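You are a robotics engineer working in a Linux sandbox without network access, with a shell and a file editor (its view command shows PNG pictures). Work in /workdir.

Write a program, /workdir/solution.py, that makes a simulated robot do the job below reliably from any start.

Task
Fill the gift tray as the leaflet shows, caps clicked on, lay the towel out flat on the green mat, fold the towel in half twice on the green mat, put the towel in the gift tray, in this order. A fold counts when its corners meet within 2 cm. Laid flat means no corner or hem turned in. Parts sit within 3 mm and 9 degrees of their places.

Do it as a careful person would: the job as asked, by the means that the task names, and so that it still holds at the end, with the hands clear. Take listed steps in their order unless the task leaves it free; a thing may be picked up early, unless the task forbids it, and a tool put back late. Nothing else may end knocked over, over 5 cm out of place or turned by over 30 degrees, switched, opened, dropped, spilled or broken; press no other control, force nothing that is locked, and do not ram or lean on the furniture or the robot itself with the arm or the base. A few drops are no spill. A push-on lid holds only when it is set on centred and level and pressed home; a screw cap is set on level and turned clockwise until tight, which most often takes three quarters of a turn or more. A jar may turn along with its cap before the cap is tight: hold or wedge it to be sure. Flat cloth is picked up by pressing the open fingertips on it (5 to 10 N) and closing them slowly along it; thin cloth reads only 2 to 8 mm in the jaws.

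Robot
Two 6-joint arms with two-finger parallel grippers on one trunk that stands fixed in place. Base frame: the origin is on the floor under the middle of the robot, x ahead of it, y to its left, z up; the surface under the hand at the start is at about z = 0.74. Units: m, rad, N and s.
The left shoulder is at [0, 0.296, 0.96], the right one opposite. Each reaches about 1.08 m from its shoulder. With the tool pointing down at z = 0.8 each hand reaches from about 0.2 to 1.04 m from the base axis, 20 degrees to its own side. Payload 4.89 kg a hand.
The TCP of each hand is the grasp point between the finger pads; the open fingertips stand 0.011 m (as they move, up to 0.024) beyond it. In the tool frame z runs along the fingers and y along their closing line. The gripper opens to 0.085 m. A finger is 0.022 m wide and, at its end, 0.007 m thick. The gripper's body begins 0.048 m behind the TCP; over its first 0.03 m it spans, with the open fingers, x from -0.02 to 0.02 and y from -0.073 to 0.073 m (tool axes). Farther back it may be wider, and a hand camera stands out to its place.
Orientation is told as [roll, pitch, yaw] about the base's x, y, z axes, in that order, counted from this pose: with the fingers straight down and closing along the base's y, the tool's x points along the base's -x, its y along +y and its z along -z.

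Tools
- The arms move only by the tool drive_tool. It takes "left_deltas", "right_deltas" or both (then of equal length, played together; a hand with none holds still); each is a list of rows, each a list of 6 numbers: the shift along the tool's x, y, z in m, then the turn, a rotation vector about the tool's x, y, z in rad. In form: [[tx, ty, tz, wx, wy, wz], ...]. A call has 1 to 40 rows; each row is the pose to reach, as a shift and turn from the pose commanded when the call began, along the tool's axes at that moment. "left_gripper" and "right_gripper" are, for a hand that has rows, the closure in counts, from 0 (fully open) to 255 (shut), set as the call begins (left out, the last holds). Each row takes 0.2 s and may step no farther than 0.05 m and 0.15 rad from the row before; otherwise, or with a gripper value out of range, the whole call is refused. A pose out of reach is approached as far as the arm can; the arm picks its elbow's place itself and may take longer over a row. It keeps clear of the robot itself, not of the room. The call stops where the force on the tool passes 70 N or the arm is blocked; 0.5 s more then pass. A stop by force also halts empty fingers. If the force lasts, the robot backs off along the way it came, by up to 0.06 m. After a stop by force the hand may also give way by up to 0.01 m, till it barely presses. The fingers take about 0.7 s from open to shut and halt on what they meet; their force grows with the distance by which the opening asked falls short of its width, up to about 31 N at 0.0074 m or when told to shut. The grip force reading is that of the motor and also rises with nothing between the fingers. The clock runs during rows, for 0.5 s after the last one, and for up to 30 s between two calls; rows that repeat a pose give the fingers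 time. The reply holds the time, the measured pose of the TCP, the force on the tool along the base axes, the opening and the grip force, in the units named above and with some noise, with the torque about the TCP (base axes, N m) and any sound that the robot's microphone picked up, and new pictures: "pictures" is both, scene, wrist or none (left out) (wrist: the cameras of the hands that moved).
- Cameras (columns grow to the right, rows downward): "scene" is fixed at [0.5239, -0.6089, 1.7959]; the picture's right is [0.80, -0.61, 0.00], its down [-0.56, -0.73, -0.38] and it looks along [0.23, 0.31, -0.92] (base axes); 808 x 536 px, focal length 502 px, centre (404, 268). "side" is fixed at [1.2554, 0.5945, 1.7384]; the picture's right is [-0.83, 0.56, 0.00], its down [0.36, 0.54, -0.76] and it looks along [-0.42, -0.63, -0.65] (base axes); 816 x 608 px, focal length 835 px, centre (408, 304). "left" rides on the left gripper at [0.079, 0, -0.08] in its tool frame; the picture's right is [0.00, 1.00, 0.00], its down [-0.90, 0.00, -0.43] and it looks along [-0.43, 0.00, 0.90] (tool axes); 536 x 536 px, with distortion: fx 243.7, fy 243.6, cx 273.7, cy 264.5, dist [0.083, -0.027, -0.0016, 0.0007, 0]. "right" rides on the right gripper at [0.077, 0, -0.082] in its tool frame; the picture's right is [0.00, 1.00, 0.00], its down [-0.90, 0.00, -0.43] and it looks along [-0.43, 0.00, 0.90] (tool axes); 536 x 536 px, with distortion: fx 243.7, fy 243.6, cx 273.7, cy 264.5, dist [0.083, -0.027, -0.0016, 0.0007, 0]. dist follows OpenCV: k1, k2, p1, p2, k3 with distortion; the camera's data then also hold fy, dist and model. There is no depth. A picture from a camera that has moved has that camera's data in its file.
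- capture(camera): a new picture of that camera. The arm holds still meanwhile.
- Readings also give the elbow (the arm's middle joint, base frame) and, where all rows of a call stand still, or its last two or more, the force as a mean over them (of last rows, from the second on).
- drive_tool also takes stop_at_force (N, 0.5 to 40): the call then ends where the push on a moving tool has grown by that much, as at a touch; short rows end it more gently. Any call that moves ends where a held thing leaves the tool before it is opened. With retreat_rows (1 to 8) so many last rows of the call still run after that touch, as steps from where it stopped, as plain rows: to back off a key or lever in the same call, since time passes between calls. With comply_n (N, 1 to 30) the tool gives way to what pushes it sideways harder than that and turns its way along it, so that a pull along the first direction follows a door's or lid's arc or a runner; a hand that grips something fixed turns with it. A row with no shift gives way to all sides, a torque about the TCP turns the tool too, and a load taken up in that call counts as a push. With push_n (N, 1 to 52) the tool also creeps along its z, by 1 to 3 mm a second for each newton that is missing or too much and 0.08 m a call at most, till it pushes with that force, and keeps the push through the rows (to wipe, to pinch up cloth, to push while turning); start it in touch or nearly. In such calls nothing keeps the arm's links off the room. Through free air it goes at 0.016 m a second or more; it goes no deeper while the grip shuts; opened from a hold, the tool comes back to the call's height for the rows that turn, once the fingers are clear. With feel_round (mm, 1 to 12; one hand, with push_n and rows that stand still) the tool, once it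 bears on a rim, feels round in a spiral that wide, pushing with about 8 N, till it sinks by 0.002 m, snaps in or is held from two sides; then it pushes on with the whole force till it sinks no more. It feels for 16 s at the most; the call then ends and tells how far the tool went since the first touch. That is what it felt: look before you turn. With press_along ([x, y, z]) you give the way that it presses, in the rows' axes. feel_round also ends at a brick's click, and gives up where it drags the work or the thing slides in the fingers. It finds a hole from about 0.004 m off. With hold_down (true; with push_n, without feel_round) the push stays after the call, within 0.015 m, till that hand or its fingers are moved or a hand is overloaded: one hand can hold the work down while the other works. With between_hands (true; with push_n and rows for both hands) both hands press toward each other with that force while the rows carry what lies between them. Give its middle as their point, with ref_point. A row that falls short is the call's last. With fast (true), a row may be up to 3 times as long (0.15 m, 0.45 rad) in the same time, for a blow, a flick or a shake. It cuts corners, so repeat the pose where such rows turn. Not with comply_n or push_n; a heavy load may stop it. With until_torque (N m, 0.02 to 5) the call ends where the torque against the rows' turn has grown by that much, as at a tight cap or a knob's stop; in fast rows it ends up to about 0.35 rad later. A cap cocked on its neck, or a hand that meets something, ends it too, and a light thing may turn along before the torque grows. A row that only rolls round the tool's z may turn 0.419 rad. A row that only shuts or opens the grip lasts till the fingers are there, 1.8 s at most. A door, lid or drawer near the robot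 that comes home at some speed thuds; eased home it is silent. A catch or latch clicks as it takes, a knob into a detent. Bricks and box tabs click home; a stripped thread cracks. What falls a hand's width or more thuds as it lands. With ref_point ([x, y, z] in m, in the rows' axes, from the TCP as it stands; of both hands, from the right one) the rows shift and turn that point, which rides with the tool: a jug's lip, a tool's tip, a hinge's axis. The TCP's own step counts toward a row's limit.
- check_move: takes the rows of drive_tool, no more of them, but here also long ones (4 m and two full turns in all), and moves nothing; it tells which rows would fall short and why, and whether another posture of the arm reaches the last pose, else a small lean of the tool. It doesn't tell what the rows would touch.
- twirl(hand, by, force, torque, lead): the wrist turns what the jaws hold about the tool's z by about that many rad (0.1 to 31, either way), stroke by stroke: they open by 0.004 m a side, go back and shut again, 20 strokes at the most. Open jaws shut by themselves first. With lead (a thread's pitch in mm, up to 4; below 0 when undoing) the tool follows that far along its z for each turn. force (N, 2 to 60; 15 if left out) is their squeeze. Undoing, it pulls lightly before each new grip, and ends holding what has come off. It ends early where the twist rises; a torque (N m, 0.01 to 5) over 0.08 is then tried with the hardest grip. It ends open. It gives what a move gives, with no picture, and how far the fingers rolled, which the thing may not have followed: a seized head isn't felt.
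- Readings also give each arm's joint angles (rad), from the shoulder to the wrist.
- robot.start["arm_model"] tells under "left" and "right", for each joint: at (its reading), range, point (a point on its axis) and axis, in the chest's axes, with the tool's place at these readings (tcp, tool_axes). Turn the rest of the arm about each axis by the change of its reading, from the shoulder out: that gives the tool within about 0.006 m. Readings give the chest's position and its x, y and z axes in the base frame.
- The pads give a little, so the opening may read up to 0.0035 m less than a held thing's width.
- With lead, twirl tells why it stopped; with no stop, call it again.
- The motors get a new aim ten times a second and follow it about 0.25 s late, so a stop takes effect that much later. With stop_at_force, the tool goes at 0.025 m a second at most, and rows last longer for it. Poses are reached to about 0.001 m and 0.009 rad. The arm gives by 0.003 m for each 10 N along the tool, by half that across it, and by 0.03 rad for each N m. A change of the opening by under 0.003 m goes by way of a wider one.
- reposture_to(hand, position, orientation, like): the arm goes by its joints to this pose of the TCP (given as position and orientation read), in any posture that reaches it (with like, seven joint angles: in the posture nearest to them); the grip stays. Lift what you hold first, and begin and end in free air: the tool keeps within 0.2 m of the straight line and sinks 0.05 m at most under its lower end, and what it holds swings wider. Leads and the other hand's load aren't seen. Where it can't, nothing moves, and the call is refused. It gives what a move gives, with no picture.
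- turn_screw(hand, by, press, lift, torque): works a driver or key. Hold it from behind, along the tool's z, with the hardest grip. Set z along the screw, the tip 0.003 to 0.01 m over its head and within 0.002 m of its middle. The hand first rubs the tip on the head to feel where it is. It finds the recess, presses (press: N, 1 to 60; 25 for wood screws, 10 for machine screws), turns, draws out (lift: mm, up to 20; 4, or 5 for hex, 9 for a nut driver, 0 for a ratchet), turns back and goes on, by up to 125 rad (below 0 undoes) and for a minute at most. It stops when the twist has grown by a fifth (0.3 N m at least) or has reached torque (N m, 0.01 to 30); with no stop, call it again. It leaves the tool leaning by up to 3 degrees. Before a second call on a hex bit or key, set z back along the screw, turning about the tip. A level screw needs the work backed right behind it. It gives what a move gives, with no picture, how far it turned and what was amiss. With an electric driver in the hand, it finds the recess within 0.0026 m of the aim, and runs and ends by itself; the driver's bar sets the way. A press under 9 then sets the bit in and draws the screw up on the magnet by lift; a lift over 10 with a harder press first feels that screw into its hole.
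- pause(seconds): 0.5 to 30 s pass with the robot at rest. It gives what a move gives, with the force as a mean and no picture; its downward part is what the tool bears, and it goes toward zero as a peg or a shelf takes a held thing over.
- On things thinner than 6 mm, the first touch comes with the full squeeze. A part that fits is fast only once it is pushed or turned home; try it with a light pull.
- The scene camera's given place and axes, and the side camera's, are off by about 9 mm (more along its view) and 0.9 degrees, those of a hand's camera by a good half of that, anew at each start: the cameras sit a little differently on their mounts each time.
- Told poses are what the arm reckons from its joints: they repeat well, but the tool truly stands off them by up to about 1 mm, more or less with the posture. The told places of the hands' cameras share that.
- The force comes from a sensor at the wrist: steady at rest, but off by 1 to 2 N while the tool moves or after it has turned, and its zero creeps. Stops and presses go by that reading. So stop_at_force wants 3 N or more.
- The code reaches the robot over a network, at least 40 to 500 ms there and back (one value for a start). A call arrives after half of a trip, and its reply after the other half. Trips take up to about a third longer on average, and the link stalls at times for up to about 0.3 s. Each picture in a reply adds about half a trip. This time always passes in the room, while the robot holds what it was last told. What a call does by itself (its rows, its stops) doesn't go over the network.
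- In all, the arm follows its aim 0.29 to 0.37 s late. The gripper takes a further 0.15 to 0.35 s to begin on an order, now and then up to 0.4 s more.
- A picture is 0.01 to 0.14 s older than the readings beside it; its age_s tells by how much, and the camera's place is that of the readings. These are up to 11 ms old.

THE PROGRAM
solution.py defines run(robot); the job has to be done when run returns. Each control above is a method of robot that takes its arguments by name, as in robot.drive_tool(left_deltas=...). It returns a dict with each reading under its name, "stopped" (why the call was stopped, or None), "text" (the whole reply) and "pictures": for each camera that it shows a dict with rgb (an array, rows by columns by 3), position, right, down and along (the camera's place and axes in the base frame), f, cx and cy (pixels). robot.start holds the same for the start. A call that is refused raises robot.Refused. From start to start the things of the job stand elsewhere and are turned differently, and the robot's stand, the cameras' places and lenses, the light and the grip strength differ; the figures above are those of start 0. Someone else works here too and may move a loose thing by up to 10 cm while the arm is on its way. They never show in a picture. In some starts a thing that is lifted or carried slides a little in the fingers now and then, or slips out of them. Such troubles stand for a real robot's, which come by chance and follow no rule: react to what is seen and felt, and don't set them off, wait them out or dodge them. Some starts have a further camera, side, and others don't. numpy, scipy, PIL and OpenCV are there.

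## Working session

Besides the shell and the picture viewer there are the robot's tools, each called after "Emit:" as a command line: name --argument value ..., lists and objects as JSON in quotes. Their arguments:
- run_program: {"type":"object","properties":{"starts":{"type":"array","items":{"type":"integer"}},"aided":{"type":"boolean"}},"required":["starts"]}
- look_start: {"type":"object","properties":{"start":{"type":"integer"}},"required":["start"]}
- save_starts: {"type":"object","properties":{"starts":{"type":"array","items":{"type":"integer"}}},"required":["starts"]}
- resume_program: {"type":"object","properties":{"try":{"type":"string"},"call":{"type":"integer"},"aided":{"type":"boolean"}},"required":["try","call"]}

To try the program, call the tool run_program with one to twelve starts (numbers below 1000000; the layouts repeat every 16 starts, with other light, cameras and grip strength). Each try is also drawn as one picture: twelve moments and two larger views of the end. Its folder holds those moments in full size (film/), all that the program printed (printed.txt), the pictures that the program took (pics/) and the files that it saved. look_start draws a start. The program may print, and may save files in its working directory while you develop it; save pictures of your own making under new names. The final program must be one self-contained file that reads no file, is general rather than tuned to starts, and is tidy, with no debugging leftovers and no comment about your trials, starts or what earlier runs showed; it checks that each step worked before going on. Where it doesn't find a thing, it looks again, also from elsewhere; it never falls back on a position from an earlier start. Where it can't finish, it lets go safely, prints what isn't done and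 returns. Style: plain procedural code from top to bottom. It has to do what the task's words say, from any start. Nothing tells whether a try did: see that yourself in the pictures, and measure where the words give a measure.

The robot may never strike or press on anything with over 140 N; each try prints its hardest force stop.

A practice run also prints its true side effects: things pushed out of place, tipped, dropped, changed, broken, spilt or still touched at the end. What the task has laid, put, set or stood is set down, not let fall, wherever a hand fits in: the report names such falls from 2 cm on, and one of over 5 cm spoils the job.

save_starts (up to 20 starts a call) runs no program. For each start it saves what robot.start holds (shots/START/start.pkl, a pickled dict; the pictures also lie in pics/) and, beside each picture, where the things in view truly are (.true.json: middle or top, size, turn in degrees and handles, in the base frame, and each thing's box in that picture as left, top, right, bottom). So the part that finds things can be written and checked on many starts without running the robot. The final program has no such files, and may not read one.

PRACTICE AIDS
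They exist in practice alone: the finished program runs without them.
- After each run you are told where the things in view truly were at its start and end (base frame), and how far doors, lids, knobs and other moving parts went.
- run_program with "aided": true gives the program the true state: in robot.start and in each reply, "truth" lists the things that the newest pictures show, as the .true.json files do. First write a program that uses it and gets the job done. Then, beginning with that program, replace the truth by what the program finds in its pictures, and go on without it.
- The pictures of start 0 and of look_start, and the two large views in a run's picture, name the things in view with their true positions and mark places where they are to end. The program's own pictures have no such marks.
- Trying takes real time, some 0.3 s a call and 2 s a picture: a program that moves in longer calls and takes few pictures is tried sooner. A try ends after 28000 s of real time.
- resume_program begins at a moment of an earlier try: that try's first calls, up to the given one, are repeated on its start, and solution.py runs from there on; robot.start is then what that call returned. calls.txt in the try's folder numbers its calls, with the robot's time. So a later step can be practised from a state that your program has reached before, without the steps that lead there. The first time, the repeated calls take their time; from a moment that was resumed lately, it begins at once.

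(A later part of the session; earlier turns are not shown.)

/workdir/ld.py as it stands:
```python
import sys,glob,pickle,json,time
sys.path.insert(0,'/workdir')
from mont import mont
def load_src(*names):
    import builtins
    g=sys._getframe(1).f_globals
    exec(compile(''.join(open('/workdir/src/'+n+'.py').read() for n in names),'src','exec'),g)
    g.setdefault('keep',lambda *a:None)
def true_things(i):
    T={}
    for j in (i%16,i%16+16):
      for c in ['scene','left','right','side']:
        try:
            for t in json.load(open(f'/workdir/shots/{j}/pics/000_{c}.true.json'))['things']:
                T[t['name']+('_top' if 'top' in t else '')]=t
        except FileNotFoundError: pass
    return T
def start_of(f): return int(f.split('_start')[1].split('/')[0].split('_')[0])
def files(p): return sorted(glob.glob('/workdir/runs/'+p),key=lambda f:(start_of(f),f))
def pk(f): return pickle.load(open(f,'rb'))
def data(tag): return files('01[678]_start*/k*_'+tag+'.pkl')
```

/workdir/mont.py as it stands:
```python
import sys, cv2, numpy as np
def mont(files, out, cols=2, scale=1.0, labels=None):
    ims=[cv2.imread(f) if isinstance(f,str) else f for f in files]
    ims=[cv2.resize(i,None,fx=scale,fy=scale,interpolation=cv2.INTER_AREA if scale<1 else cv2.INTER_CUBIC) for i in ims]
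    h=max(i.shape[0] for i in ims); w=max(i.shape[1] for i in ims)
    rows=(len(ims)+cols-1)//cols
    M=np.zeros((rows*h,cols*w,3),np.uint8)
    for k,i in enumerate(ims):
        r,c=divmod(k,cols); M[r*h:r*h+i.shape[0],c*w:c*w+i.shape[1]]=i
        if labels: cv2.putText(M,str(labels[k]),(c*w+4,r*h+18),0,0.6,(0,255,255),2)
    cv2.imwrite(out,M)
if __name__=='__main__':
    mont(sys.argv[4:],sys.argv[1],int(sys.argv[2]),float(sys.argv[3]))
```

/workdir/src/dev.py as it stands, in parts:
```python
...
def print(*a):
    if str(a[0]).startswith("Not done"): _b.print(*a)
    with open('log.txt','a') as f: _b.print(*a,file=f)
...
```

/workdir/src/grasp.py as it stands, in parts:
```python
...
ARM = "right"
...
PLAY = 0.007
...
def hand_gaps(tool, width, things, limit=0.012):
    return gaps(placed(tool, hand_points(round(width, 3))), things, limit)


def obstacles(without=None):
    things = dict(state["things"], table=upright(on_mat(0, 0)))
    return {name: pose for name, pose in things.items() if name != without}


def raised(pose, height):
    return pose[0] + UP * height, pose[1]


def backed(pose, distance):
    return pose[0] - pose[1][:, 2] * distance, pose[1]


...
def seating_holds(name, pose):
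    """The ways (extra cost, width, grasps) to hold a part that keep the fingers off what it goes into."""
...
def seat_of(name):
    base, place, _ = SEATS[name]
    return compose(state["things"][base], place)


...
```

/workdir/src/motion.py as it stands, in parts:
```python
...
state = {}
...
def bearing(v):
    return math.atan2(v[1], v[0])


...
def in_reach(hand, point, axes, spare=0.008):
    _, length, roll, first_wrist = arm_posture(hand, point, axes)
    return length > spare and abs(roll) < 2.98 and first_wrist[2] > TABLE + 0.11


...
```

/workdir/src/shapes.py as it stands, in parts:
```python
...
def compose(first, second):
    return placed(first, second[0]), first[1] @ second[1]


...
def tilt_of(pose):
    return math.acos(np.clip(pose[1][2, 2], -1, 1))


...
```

```bash
cd /workdir; python sm.py 051 | tr -d '\n' | sed 's/   / /g; s/\([0-9][0-9]:\)/\n\1/g' | cut -c1-700; echo; cat fo.py | head -40; grep -h "neat?\|ATTEMPT\|REFOLD" runs/051_start*/log.txt | grep -v neat | sort | uniq -c
```

```text
32: survey inse: d0 P.89 tin: d-1 P.78 bott: d1 P.77 lid: d0 d-1* P.76 cap: H.07!(e31 t0/0) <cap is no longer where> L.12!(e32 t0/0) survey d1 d-1* P.72 card: d17 d0 P.89 case: S sd d0 P.74 towe:
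33: survey inse: d-0 P.86 tin: d1 P.72 bott: d2 P.75 lid: d1 d-1* P.77 cap: d1* P.73 card: d10 d-7 P.93 case: S sd L.26 F.6 d0 P.73 towe: <orner was caught>
34: survey inse: d9 d9 d0 P.87 tin: d1 P.83 bott: d23 d4 P.76 lid: d0 d-1* P.79 cap: d-0 d-2* P.74 card: d20 d2 P.88 case: d9 d9 d3 P.7 towe:
35: survey inse: d18 d18 d1 P.87 tin: d1 P.71 bott: d26 d26 d4 P.76 lid: d0* P.71 cap: d1 d-0* P.8 card: d20 d20 d3 P.92 case: d3 P.73 towe: <orner was caught>
36: survey inse: d-0 P.76 tin: d4 P.76 bott: d-2 P.72 lid: d0 d-1* P.81 cap: d-2 d-4* P.86 card: d23 d22 d22 d20 d20 d2 P.79 case: d1 P.83 towe:
37: survey inse: <insert is not in the f> F.48 F.36 F.52 d2 P.8 tin: d13 d4 P.81 bott: d23 d3 P.73 lid: d9 d5 d5* P.83 cap: <cap is not in the fing> F.69t90 S sd L.37t90 A.6!(e4 t0/0) d1* P.74 card: H.39 A.69!(e4 t0/0) d21 d21 d3 P.8 case: S <case is not in the fin> F.34 F.18!(e255 t0/95) L.37 S sd S sd S sd S sd S sd S sd S sd S sd
38: survey inse: d0 P.86 tin: H.24 <tin is no longer where> H.26 d1 P.68 bott: d2 P.75 lid: d0 d-2* P.78 cap: d3 d1* P.78 card: d1 P.92 case: L.05!(e85 t0/0) survey d-4 P.68 towe:
39: survey inse: d0 P.89 tin: d1 P.75 bott: d27 d27 d6 d29 d29 d7 A.25 d29 d29 d7 sd survey d24 d4 P.72 lid: d-1* P.83 cap: d0 d-1* P.8 card: d14 d14 d-4 P.95 case: H.15!(e53 t0/0) <case is no longer wher> L.03!(e53 t0/180) survey d-0 P.71 towe:
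40: survey inse: d-0 P.91 tin: d1 P.78 bott: d0 P.78 lid: d1* P.81 cap: d0 d-1* P.8 card: <card is not in the fin> d18 d18 d0 P.93 case: d-0 P.71 towe:
41: survey inse: d0 P.81 tin: d1 P.78 bott: d2 P.74 lid: <lid is not in the fing> F.53t24 H.06!(e95 t0/23) <lid is no longer where> L.06!(e95 t0/0) survey d6 d5 d0* P.76 cap: d-3 d-5* P.82 card: <card is not in the fin> F.53t90 S <card is not in the fin> L.12!(e10 t90/90) survey L.4!(e228 t90/7) H.26!(e228 t90/7) <card is not in the fin> survey L.39!(e228 t90/5) H.31!(e228 t90/5) <card is not in the fin> L.48!(e227 t90/8) H.31!(e227 t90/8) <card is not in the fin> survey L.42!(e229 t90/8) H.26!(e229 t90/8) <card is no longer wher> L.41!(e226 t90/0) H.31!(e226 t90/0) <card is not in the fin> survey L.41!(e226 t90/2) H.26!(e226 t90/2) <card is no longer wher> L.4!(e227 t90/2) H.28!(e227 t90/2)
42: survey inse: S <insert is not in the f> F.56t8 S <insert is not in the f> S sd L.14!(e6 t0/0) F.3!(e514 t0/0) F.13!(e513 t0/0) F.56 d0 P.81 tin: d0 P.8 bott: d24 d24 d2 P.77 lid: d3 d0* P.84 cap: d2 d0* P.86 card: d-4 P.81 case: d1 P.81 towe:
47: survey inse: d8 d8 d-1 P.84 tin: d2 P.62 bott: d2 P.73 lid: d1 d-0* P.73 cap: d-2 d-4* P.7 card: d21 d20 d3 P.94 case: d0 P.73 towe: <orner was caught>

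# fo.py RUNS : corner offsets (mm, rel. to the lowest-lying first listed) at the marks
import sys,re,glob,numpy as np
for r in sys.argv[1].split(','):
  for d in sorted(glob.glob(f'runs/{r}_start*'),key=lambda d:int(d.split('start')[1])):
    L=open(d+'/log.txt').read().split('\n'); last=None; out=[]
    def spread(c): return max(np.linalg.norm(a[:2]-b[:2]) for a in c for b in c)*1000
    for i,l in enumerate(L):
        m=re.match(r'\s+towel (\[\[.*\]\])',l)
        if m: last=np.array(eval(m.group(1)))
        m=re.match(r'\[(FOLD1|FOLD2|EDGE|TRAY)',l)
        if l.startswith(('SLIP','GIVEUP','REFOLD')): out.append(l[:50])
        if m and last is not None:
            c=last[np.argsort(last[:,2])]
            if m.group(1)=='FOLD1':
                mid=last[:,1].mean(); s=''
                for g in (c[c[:,1]>mid],c[c[:,1]<=mid]):
                    s+=' '+str(((g[-1]-g[0])[:2]*1000).round().astype(int).tolist()) if len(g)==2 else ' ?'
                out.append('F1'+s)
            else: out.append(m.group(1)+' %d '%spread(c)+str(((c[1:]-c[0])[:,:2]*1000).round().astype(int).tolist()).replace(' ',''))
    print(d[5:].replace('start',''),' | '.join(out))
     10 ATTEMPT 0 open
      2 ATTEMPT 1 again
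      3 ATTEMPT 1 open
      1 ATTEMPT 2 open
```

```bash
cd /workdir; python fo.py 051 2>&1 | cut -c1-220 | head -50
```

```text
051_32 SLIP the cap is no longer where it was | F1 [-1, -10] [4, 3] | FOLD2 7 [[4,3],[-1,-3],[2,-2]] | EDGE 7 [[1,-3],[-5,2],[-4,-1]] | TRAY 14 [[0,-1],[-2,2],[9,-8]]
051_33 SLIP no corner was caught | F1 [-4, -10] [2, 2] | FOLD2 9 [[3,2],[2,-6],[8,-5]] | EDGE 10 [[2,-2],[-6,-2],[-6,-8]] | TRAY 15 [[-2,1],[-5,0],[4,-12]]
051_34 F1 [1, -4] [3, 1] | FOLD2 7 [[3,-1],[3,-6],[6,-4]] | EDGE 7 [[-1,-3],[-7,-3],[-4,-6]] | TRAY 12 [[-5,1],[-6,1],[5,-4]]
051_35 SLIP no corner was caught | F1 [0, -6] [2, 2] | FOLD2 12 [[2,3],[1,-9],[2,-7]] | EDGE 12 [[1,-2],[-11,-2],[-10,-2]] | TRAY 10 [[0,3],[-7,3],[3,-1]]
051_36 F1 [0, -8] [0, 3] | FOLD2 7 [[1,2],[2,-5],[4,-3]] | EDGE 8 [[3,-1],[-5,-1],[-4,-4]] | TRAY 11 [[-3,1],[-4,1],[6,-5]]
051_37 SLIP the insert is not in the fingers | SLIP the cap is not in the fingers | SLIP the case is not in the fingers
051_38 SLIP the tin is no longer where it was | F1 [-1, -11] [7, 6] | FOLD2 13 [[8,6],[4,-7],[6,-5]] | EDGE 13 [[5,-7],[-8,-4],[-6,-6]] | TRAY 14 [[2,-4],[-2,-4],[11,-10]]
051_39 SLIP the case is no longer where it was | F1 [-1, -6] [5, 4] | FOLD2 11 [[6,3],[6,-1],[11,0]] | EDGE 11 [[3,-6],[-1,-6],[0,-11]] | TRAY 12 [[0,-1],[-2,-2],[8,-10]]
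051_40 SLIP the card is not in the fingers | F1 [0, -8] [4, 5] | FOLD2 9 [[4,5],[3,1],[9,3]] | EDGE 8 [[4,-3],[-1,-3],[0,-8]] | TRAY 15 [[1,-1],[2,-1],[12,-10]]
051_41 SLIP the lid is not in the fingers | SLIP the lid is no longer where it was | SLIP the card is not in the fingers | SLIP the card is not in the fingers | SLIP the card is not in the fingers | SLIP the card is not 
051_42 SLIP the insert is not in the fingers | SLIP the insert is not in the fingers | F1 [-2, -8] [2, 3] | FOLD2 6 [[2,2],[-2,-3],[2,-4]] | EDGE 7 [[1,-1],[-4,2],[-6,-2]] | TRAY 10 [[-3,4],[-3,7],[2,-2]]
051_47 SLIP no corner was caught | F1 [1, -8] [6, 5] | FOLD2 8 [[7,4],[4,-2],[8,0]] | EDGE 9 [[2,-7],[-5,-4],[-2,-9]] | TRAY 17 [[2,-4],[0,-3],[12,-13]]
```

```bash
cd /workdir; awk '/===== card/,0' runs/051_start41/log.txt | head -42 | sed 's/real=[0-9]* //; s/stop= //' | cut -c1-200; ls runs/051_start37/k*case*.pkl | head -12; cat > t36.py <<'E'
from ld import *
load_src('motion','camera','shapes','find','grasp','fill')
f=files('051_start37/k*_locate_case.pkl')[-1]
vs,T,things=pk(f); state['things']=things; state['mat']=pk(files('051_start37/k001*')[0])[1]
for n,p in things.items(): print(n,p[0].round(4),round(math.degrees(bearing(p[1][:,0])),1),round(math.degrees(tilt_of(p))))
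print(T['gift leaflet'])
name='case'; goal=seat_of(name); ob=obstacles(name)
for extra,width,every in seating_holds(name,things[name]):
    out=[]
    for g in every:
        tool=compose(goal,g); room=hand_gaps(tool,width+PLAY,ob)
        reach=[in_reach(ARM,*p,spare=0.004) for p in (tool,raised(tool,0.013),backed(tool,0.04))]
        out.append(('R' if all(reach) else '-')+' %s %.1f'%((['-']+list(ob))[room.argmin()][:4],room.min()*1000))
    print('%.2f'%tool[1][2,2],out)
E
python t36.py
```

```text
===== card
   seat insert true [0.923, -0.394, 0.762] y -90.0 t 0 err [ 1.2  1.3 -0.2] yaw -90.1 tilt 1.1 0.71
   locate card true [0.637, -0.635, 0.777] y -180.0 t 0 err [ 1.6  0.9 -0.2] yaw -0.1 tilt 0.3 0.52
   plan 0.0 0.003 take [ 0. -0. -1.] leave [ 0.02 -0.   -1.  ]
   hover card true [0.637, -0.635, 0.777] y -180.0 t 0 err [ 1.6  0.9 -0.2] yaw -0.1 tilt 0.3 0.74
[at card] t=555.5 | r [0.6387, -0.6345, 0.8044] o=0.0187 F=[0.1, -0.1, 0.1]  
[shut] t=557.7 | r [0.6384, -0.6345, 0.8044] o=0.0025 F=[-1.5, 0.0, 0.0]  
   expected card true [0.638, -0.635, 0.777] y 180.0 t 0 err [ 0.5  0.2 -0.5] yaw -0.0 tilt 0.6
   in hand card true [0.638, -0.635, 0.777] y 180.0 t 0 err [ 0.8 -3.1 -3.2] yaw -0.3 tilt 1.5 0.8
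[carried] t=563.7 stop=stopped in row 26 (right hand): the held thing left the tool; the commanded pose is now th | r [0.772, -0.4198, 0.8112] o=0.0 F=[0.8, -0.1, -2.6]  
[not held] t=563.7 stop=stopped in row 26 (right hand): the held thing left the tool; the commanded pose is now th | r [0.772, -0.4198, 0.8112] o=0.0 F=[0.8, -0.1, -2.6]  
SLIP the card is not in the fingers
   seat insert true [0.923, -0.394, 0.762] y -90.0 t 0 err [ 1.3  1.2 -0.3] yaw -90.1 tilt 1.1 0.77
   spots [[0.765, -0.446, 0.74], [0.637, -0.636, 0.74]]
   fallen card true [0.763, -0.444, 0.747] y 32.0 t 90 err [1.4 0.9 1.2] yaw 36.5 tilt 90.0 [0.53, 0.52, 0.52, 0.12]
   locate card true [0.763, -0.444, 0.747] y 32.0 t 90 err [1.4 1.2 0.7] yaw 48.9 tilt 90.0 0.56
   stopover [0. 0. 1.]
   plan 4.0 0.044 take [-0.43 -0.47 -0.77] leave [ 0.66  0.38 -0.64]
   hover card true [0.763, -0.444, 0.747] y 32.0 t 90 err [1.4 1.2 0.7] yaw 48.9 tilt 90.0 0.84
[at card] t=632.9 | r [0.7888, -0.4161, 0.771] o=0.0605 F=[0.3, 0.2, -0.3]  
[touched] t=634.9 | r [0.7886, -0.4161, 0.7664] o=0.0605 F=[-0.5, -0.2, 1.1]  
[shut] t=637.6 | r [0.79, -0.4144, 0.7701] o=0.0 F=[1.2, 3.0, 9.4]  
[not held] t=637.6 | r [0.79, -0.4144, 0.7701] o=0.0 F=[1.2, 3.0, 9.4]  
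SLIP the card is not in the fingers
   seat insert true [0.929, -0.4, 0.762] y -89.0 t 0 err [-2.7  1.6 -0.6] yaw -89.2 tilt 1.1 0.47
   locate card true [0.769, -0.451, 0.747] y -24.0 t 90 err [-6.1  7.9  0.8] yaw 44.0 tilt 90.0 0.12
   search tray true [0.791, -0.403, 0.752] y -89.0 t 0 err [1.8 1.2 0. ] yaw 0.6 tilt 0.0 [0.57, 0.54, 0.48]
   search board true [0.786, -0.6, 0.75] y -180.0 t 0 err [ 1.6  1.2 -4.7] yaw 0.2 tilt 0.0 [0.64, 0.64, 0.47]
   search card true [0.769, -0.451, 0.747] y -24.0 t 90 err [-129.3 -180.9   30. ] yaw 0.2 tilt 2.3 [0.25, 0.4, 0.26, 0.41]
   search case true [0.987, -0.568, 0.749] y 160.0 t 0 err [2.1 1.5 0.2] yaw 159.5 tilt 0.0 [0.74, 0.74, 0.68]
   locate card true [0.769, -0.451, 0.747] y -24.0 t 90 err [-133.3 -183.3   27.6] yaw -0.2 tilt 7.3 0.4
   plan 0.1 0.003 take [ 0.13 -0.   -0.99] leave [ 0.02 -0.   -1.  ]
   hover card true [0.769, -0.451, 0.747] y -24.0 t 90 err [-133.3 -183.3   27.6] yaw -0.2 tilt 7.3 0.26
[at card] t=712.5 | r [0.6298, -0.6341, 0.8022] o=0.0192 F=[-0.1, 0.2, 0.2]  
[shut] t=714.6 | r [0.6298, -0.6341, 0.8023] o=0.0 F=[-0.1, 0.0, 0.2]  
[not held] t=714.6 | r [0.6298, -0.6341, 0.8023] o=0.0 F=[-0.1, 0.0, 0.2]  
SLIP the card is not in the fingers
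   seat insert true [0.929, -0.4, 0.762] y -89.0 t 0 err [1.1 1.9 0. ] yaw -89.5 tilt 1.1 0.72
   search tray true [0.791, -0.403, 0.752] y -89.0 t 0 err [2.1 1.2 0.2] yaw 0.6 tilt 0.0 [0.61, 0.58, 0.52]
   search board true [0.786, -0.6, 0.75] y -180.0 t 0 err [ 1.9  1.3 -4.8] yaw 0.1 tilt 0.0 [0.68, 0.68, 0.52]
   search card true [0.769, -0.451, 0.747] y -24.0 t 90 err [-129.5 -180.8   29.8] yaw 0.1 tilt 1.2 [0.26, 0.26, 0.23, 0.38]
   search case true [0.987, -0.568, 0.749] y 160.0 t 0 err [1.9 1.5 0.3] yaw 159.5 tilt 0.0 [0.73, 0.73, 0.66]
runs/051_start37/k038_locate_case.pkl
runs/051_start37/k039_hand_case.pkl
runs/051_start37/k040_change_case.pkl
runs/051_start37/k041_fallen_case.pkl
runs/051_start37/k042_fallen_case.pkl
runs/051_start37/k043_locate_case.pkl
runs/051_start37/k044_hand_case.pkl
runs/051_start37/k045_locate_case.pkl
runs/051_start37/k046_hand_case.pkl
runs/051_start37/k047_locate_case.pkl
runs/051_start37/k048_hand_case.pkl
runs/051_start37/k049_locate_case.pkl
tray [ 0.8382 -0.4437  0.7365] 0.4 0
leaflet [ 1.0318 -0.5943  0.7388] 0.1 0
board [ 0.8329 -0.6481  0.7397] -0.5 0
insert [ 0.976  -0.4431  0.742 ] -89.5 0
bottle [ 0.977  -0.5047  0.7527] -89.3 0
card [ 0.9758 -0.3673  0.7565] -89.6 0
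case [ 0.7978 -0.4442  0.7424] 90.0 0
lid [ 0.9765 -0.4541  0.7878] -89.4 1
cap [ 0.9761 -0.5057  0.8153] -89.3 0
tin [ 0.9769 -0.4544  0.7622] -89.4 0
{'name': 'gift leaflet', 'centre': [1.127, -0.381, 0.873], 'size': [0.42, 0.193, 0.265], 'yaw': -88.0, 'tilt': 0, 'foot_top_z': [0.74, 1.005]}
-0.45 ['- bott -11.6', '- leaf -65.1', '- card -1.1', '- card -0.5']
-0.54 ['- bott -12.1', '- leaf -68.6', '- card -1.4', '- card -0.5']
-0.62 ['- bott -9.4', '- leaf -63.0', '- card -1.3', '- card -0.5']
-0.70 ['- cap -10.3', '- leaf -53.6', '- card -1.0', '- card -0.5']
-0.76 ['- cap -5.4', '- leaf -43.0', '- card -0.8', '- card -0.5']
-0.83 ['- cap -9.3', '- leaf -31.4', '- card 1.7', '- card -0.5']
-0.88 ['- cap -7.8', '- leaf -19.0', '- inse 2.7', '- card -0.5']
-0.92 ['- cap 1.2', '- leaf -5.8', '- inse 2.8', '- card -0.5']
-0.96 ['- inse 2.8', '- lid -0.8', '- inse 2.8', '- lid -0.6']
-0.98 ['- inse 2.8', '- lid -1.4', '- inse 2.8', '- lid -1.2']
-0.99 ['- inse 2.8', '- lid -1.8', '- inse 2.8', '- lid -1.7']
-1.00 ['- inse 2.8', '- lid -2.0', '- inse 2.8', '- lid -2.0']
-1.00 ['- inse 2.8', 'R lid -1.7', '- inse 2.8', '- leaf -8.6']
-0.98 ['- inse 2.8', 'R lid -1.2', '- inse 2.8', '- leaf -18.9']
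-0.96 ['- inse 2.8', 'R lid -0.6', '- cap -0.2', '- leaf -28.4']
-0.92 ['- inse 2.8', 'R card -0.5', '- cap -5.2', '- leaf -39.4']
-0.88 ['- inse 2.7', 'R card -0.5', '- cap -10.6', '- leaf -51.8']
-0.83 ['- card 1.7', 'R card -0.5', '- cap -6.5', '- leaf -61.1']
-0.76 ['- card -0.8', 'R card -0.5', '- cap -4.9', '- leaf -67.8']
-0.70 ['- card -1.0', 'R card -0.5', '- cap -9.5', '- leaf -69.7']
-0.62 ['- card -1.3', 'R card -0.5', '- bott -11.4', '- leaf -70.2']
-0.54 ['- card -1.4', '- card -0.5', '- bott -11.7', '- leaf -65.5']
-0.45 ['- card -1.1', '- tabl -2.0', '- inse -13.0', '- leaf -63.9']
```

```bash
cd /workdir; for s in 0 1 4 6 10 13; do echo $s; awk '/===== card/,/===== case/' runs/050_start$s/log.txt | grep -A7 "plan .* 0.044" | grep "plan\|touched\|shut\|carried\|in hand" | sed 's/real=[0-9]* //; s/stop= //; s/stop=stopped in.*|/STOP/; s/{.*//' | cut -c1-130 | head -12; done
```

```text
0
   plan 2.2 0.044 take [-0.03  0.08 -1.  ] leave [-0.34  0.   -0.94]
   plan 4.3 0.044 take [ 0.75  0.01 -0.66] leave [ 0.02  0.77 -0.64]
1
4
   plan 2.4 0.044 take [-0.  0. -1.] leave [ 0.  0. -1.]
[touched] t=1075.1 STOP r [0.7626, -0.5712, 0.77] o=0.0598 F=[-0.2, 0.1, 0.5]  
[shut] t=1077.4 | r [0.7628, -0.5719, 0.7729] o=0.0441 F=[1.0, -0.6, 5.7]  
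   in hand card true [0.745, -0.577, 0.752] y -24.0 t 90 err [ 1.   1.4 -0.6] yaw 13.0 tilt 88.3 0.57
[carried] t=1082.9 | r [0.8122, -0.3976, 0.7787] o=0.0441 F=[-0.6, 0.1, -0.8]  
   plan 2.4 0.044 take [-0.  0. -1.] leave [ 0.  0. -1.]
[touched] t=1128.0 | r [0.8118, -0.3965, 0.7646] o=0.0605 F=[-0.4, -0.3, 2.9]  
[shut] t=1130.7 | r [0.8123, -0.3967, 0.7679] o=0.0441 F=[-1.0, 1.5, 8.4]  
   in hand card true [0.794, -0.397, 0.747] y 87.0 t 90 err [ 0.7  0.7 -0.5] yaw -172.6 tilt 88.5 0.64
[carried] t=1133.4 | r [0.8132, -0.3975, 0.7795] o=0.0441 F=[-0.1, 0.3, -0.6]  
   plan 2.4 0.044 take [-0. -0. -1.] leave [ 0.  0. -1.]
[touched] t=1178.5 STOP r [0.8123, -0.3958, 0.7645] o=0.0605 F=[-0.1, -0.3, 0.2]  
6
10
   plan 4.1 0.044 take [ 0.52  0.04 -0.85] leave [ 0.64  0.   -0.77]
[touched] t=1636.3 | r [0.663, -0.6633, 0.7681] o=0.0604 F=[-0.8, -0.2, 1.9] 
[shut] t=1639.2 | r [0.6619, -0.6639, 0.769] o=0.0 F=[-2.4, -2.5, 4.0] 
13
```

```bash
cd /workdir; ls runs/051_start41/pics | sed -n '1,400p' | tail -n +1 | wc -l; grep -n "63[0-9]\.[0-9] s" runs/051_start41/calls.txt; ls runs/051_start41/pics | tr '\n' ' ' | sed 's/_right//g; s/[0-9]*.json //g' | cut -c1-1200
```

```text
400
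181:181 631.0 s drive_tool
182:182 632.9 s drive_tool
183:183 634.9 s drive_tool
184:184 637.6 s drive_tool
000_left000_left.png 000.png 000_scene000_scene.png 000_side000_side.png 003_scene003_scene.png 004_left004_left.png 005_left005_left.png 007_left007_left.png 008_left008_left.png 010_left010_left.png 011_left011_left.png 013_left013_left.png 014_left014_left.png 017.png 019.png 020.png 022.png 023.png 025.png 026.png 028.png 031.png 033.png 034.png 036.png 037.png 039.png 040.png 042.png 043.png 045.png 046.png 048.png 049.png 051.png 052.png 055.png 056.png 058.png 064.png 065.png 067.png 068.png 069.png 071.png 072.png 074.png 075.png 078.png 079.png 085.png 086.png 088.png 089.png 090.png 091.png 093.png 094.png 095.png 098.png 099.png 105.png 106.png 108.png 109.png 110.png 111.png 113.png 114.png 115.png 118.png 119.png 122.png 124.png 125.png 126.png 127.png 128.png 130.png 131.png 132.png 133.png 135.png 136.png 137.png 141.png 142.png 143.png 144.png 145.png 147.png 148.png 149.png 150.png 151.png 152.png 153.png 154.png 156.png 157.png 158.png 159.png 161.png 163.png 164.png 172.png 173.png 174.png 175.png 176.png 177.png 178.png 180.png 181.png 182.png 183.png 185.png 186.png 188.png 194.png 195.png 196.png 197.png 198.png 200.png 201.png 202.png 203.png 205.png 206.png 
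```

```bash
cd /workdir; awk '/===== insert/,/===== tin/' runs/051_start42/log.txt | grep -v "expected\|seat tray\|search\|hover\|not held\|spots" | head -30 | sed 's/real=[0-9]* //; s/stop= //; s/stop=stopped in row \([0-9]*\) (right hand): \(.\{20\}\).*|/STOP \1 \2/' | cut -c1-150;  awk '/===== case/,0' runs/051_start37/log.txt | grep -v "expected\|seat \|search\|hover\|not held\|spots" | head -12 | sed 's/real=[0-9]* //; s/stop= //; s/stop=stopped in row \([0-9]*\) (right hand): \(.\{20\}\).*|/STOP \1 \2/' | cut -c1-150; grep -h "left the tool" runs/051*/log.txt | grep -v "not held" | sed 's/real=[0-9]* //; s/(right hand).*| r/ /' | cut -c1-100
```

```text
===== insert
   locate insert true [1.028, -0.635, 0.764] y 72.0 t 9 err [-1.4  1.7 -0.8] yaw 71.9 tilt 10.3 0.63
   stopover [0. 0. 1.]
   plan 9.1 0.055 take [ 0.36  0.31 -0.88] leave [ 0.52 -0.11 -0.85]
[at insert] t=134.4 | r [1.0187, -0.6403, 0.7826] o=0.0713 F=[0.2, -0.1, 0.4]  
[shut] t=136.9 | r [1.0198, -0.6405, 0.7919] o=0.0521 F=[-0.9, 1.5, 14.2]  
   in hand insert true [1.034, -0.635, 0.768] y 71.0 t 32 err [-6.4 -0.1  3.1] yaw 72.5 tilt 9.4 0.11
[carried] t=139.6 STOP 6 the held thing left  r [0.9959, -0.6176, 0.8105] o=0.0 F=[0.0, -0.4, -2.2]  
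SLIP the insert is not in the fingers
   fallen insert true [1.028, -0.627, 0.764] y 65.0 t 8 err [-1.   0.3 -0.9] yaw 65.1 tilt 8.0 [0.56, 0.56, 0.57]
   locate insert true [1.028, -0.627, 0.764] y 65.0 t 8 err [-1.   1.1 -0.5] yaw 64.7 tilt 8.8 0.66
   stopover [0. 0. 1.]
   plan 8.2 0.055 take [ 0.31  0.05 -0.95] leave [ 0.28 -0.03 -0.96]
[at insert] t=201.9 | r [1.0208, -0.6261, 0.7866] o=0.0713 F=[0.2, -0.1, -0.2]  
[shut] t=204.2 | r [1.0209, -0.6266, 0.789] o=0.0593 F=[0.1, 0.0, 2.8]  
SLIP the insert is not in the fingers
   locate insert true [1.026, -0.625, 0.765] y 64.0 t 8 err [-1.   1.2 -1.3] yaw 64.1 tilt 9.0 0.65
   stopover [0. 0. 1.]
   plan 7.7 0.055 take [ 0.34  0.3  -0.89] leave [ 0.51 -0.08 -0.86]
[at insert] t=240.7 | r [1.0158, -0.6311, 0.7915] o=0.0713 F=[-0.2, 0.1, -0.3]  
[shut] t=242.9 | r [1.016, -0.6313, 0.7925] o=0.0581 F=[1.2, 0.0, 3.0]  
   in hand insert true [1.023, -0.621, 0.765] y 62.0 t 8 err [ 3.3 -1.5 -2.4] yaw 64.2 tilt 9.2 0.34
[carried] t=251.8 | r [0.7819, -0.3881, 0.798] o=0.0571 F=[2.3, 1.4, -1.5]  
[set down] t=253.5 STOP 4 the force on the too r [0.7824, -0.3883, 0.7951] o=0.0569 F=[0.2, 0.4, 0.5]  
   locate insert true [0.798, -0.387, 0.762] y -4.0 t 0 err [-2.9 -5.8  0.1] yaw 0.3 tilt 0.0 0.14
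   fallen insert true [0.798, -0.387, 0.762] y -4.0 t 0 err [ 344.  -382.    -6.1] yaw 175.7 tilt 0.0 [0.3, 0.16, 0.19]
   fallen insert true [0.798, -0.387, 0.762] y -4.0 t 0 err [ 315.8 -404.6   -6. ] yaw -4.0 tilt 0.0 [0.13, 0.18, 0.19]
   fallen insert true [0.798, -0.387, 0.762] y -4.0 t 0 err [-0.7  0.5 -0.9] yaw -3.6 tilt 0.0 [0.56, 0.57, 0.62]
   locate insert true [0.798, -0.387, 0.762] y -4.0 t 0 err [-0.4  0.6 -0.7] yaw -3.6 tilt 0.0 0.78
   plan 0.9 0.055 take [-0.  0. -1.] leave [-0. -0. -1.]
===== case
   locate case true [1.038, -0.652, 0.749] y 125.0 t 0 err [-1.1  2.5 -0.3] yaw 124.7 tilt 0.0 0.64
   stopover [0. 0. 1.]
   plan 3.6 0.0345 take [ 0.41  0.28 -0.87] leave [ 0.5  -0.   -0.87]
[at case] t=675.4 | r [1.0247, -0.6581, 0.7746] o=0.0506 F=[-0.5, 0.0, 0.3]  
[shut] t=677.8 | r [1.0247, -0.6581, 0.7748] o=0.0349 F=[-0.3, -0.2, 0.5]  
   in hand case true [1.038, -0.65, 0.749] y 124.0 t 0 err [ 1.7  2.5 -3.5] yaw 124.9 tilt 2.6 0.7
[carried] t=685.0 STOP 32 the held thing left  r [0.7834, -0.4446, 0.7922] o=0.0 F=[-0.4, 0.0, -0.2]  
SLIP the case is not in the fingers
   fallen case true [0.831, -0.475, 0.755] y 95.0 t 0 err [-0.1  2.1 -0.5] yaw -85.2 tilt 180.0 [0.34, 0.36, 0.34]
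   fallen case true [0.831, -0.475, 0.755] y 95.0 t 0 err [ 184.3 -176.5    8. ] yaw 89.8 tilt 95.3 [0.18, 0.19, 0.21]
   locate case true [0.831, -0.475, 0.755] y 95.0 t 0 err [ 0.4  2.5 -0.4] yaw 93.7 tilt 0.0 0.37
[carried] t=127.5 stop=stopped in row 9   [0.8951, -0.6144, 0.8114] o=0.0 F=[0.8, 0.0, -0.3]  
[carried] t=439.9 stop=stopped in row 23   [0.9315, -0.5024, 0.8685] o=0.0 F=[0.5, 0.0, -0.9]  
[carried] t=685.0 stop=stopped in row 32   [0.7834, -0.4446, 0.7922] o=0.0 F=[-0.4, 0.0, -0.2]  
[carried] t=395.4 stop=stopped in row 8   [0.6616, -0.6466, 0.8256] o=0.0 F=[0.0, 0.3, -0.4]  
[carried] t=290.1 stop=stopped in row 14   [0.7491, -0.6337, 0.7881] o=0.0 F=[0.2, 0.3, -1.3]  
[carried] t=563.7 stop=stopped in row 26   [0.772, -0.4198, 0.8112] o=0.0 F=[0.8, -0.1, -2.6]  
[carried] t=139.6 stop=stopped in row 6   [0.9959, -0.6176, 0.8105] o=0.0 F=[0.0, -0.4, -2.2]  
```

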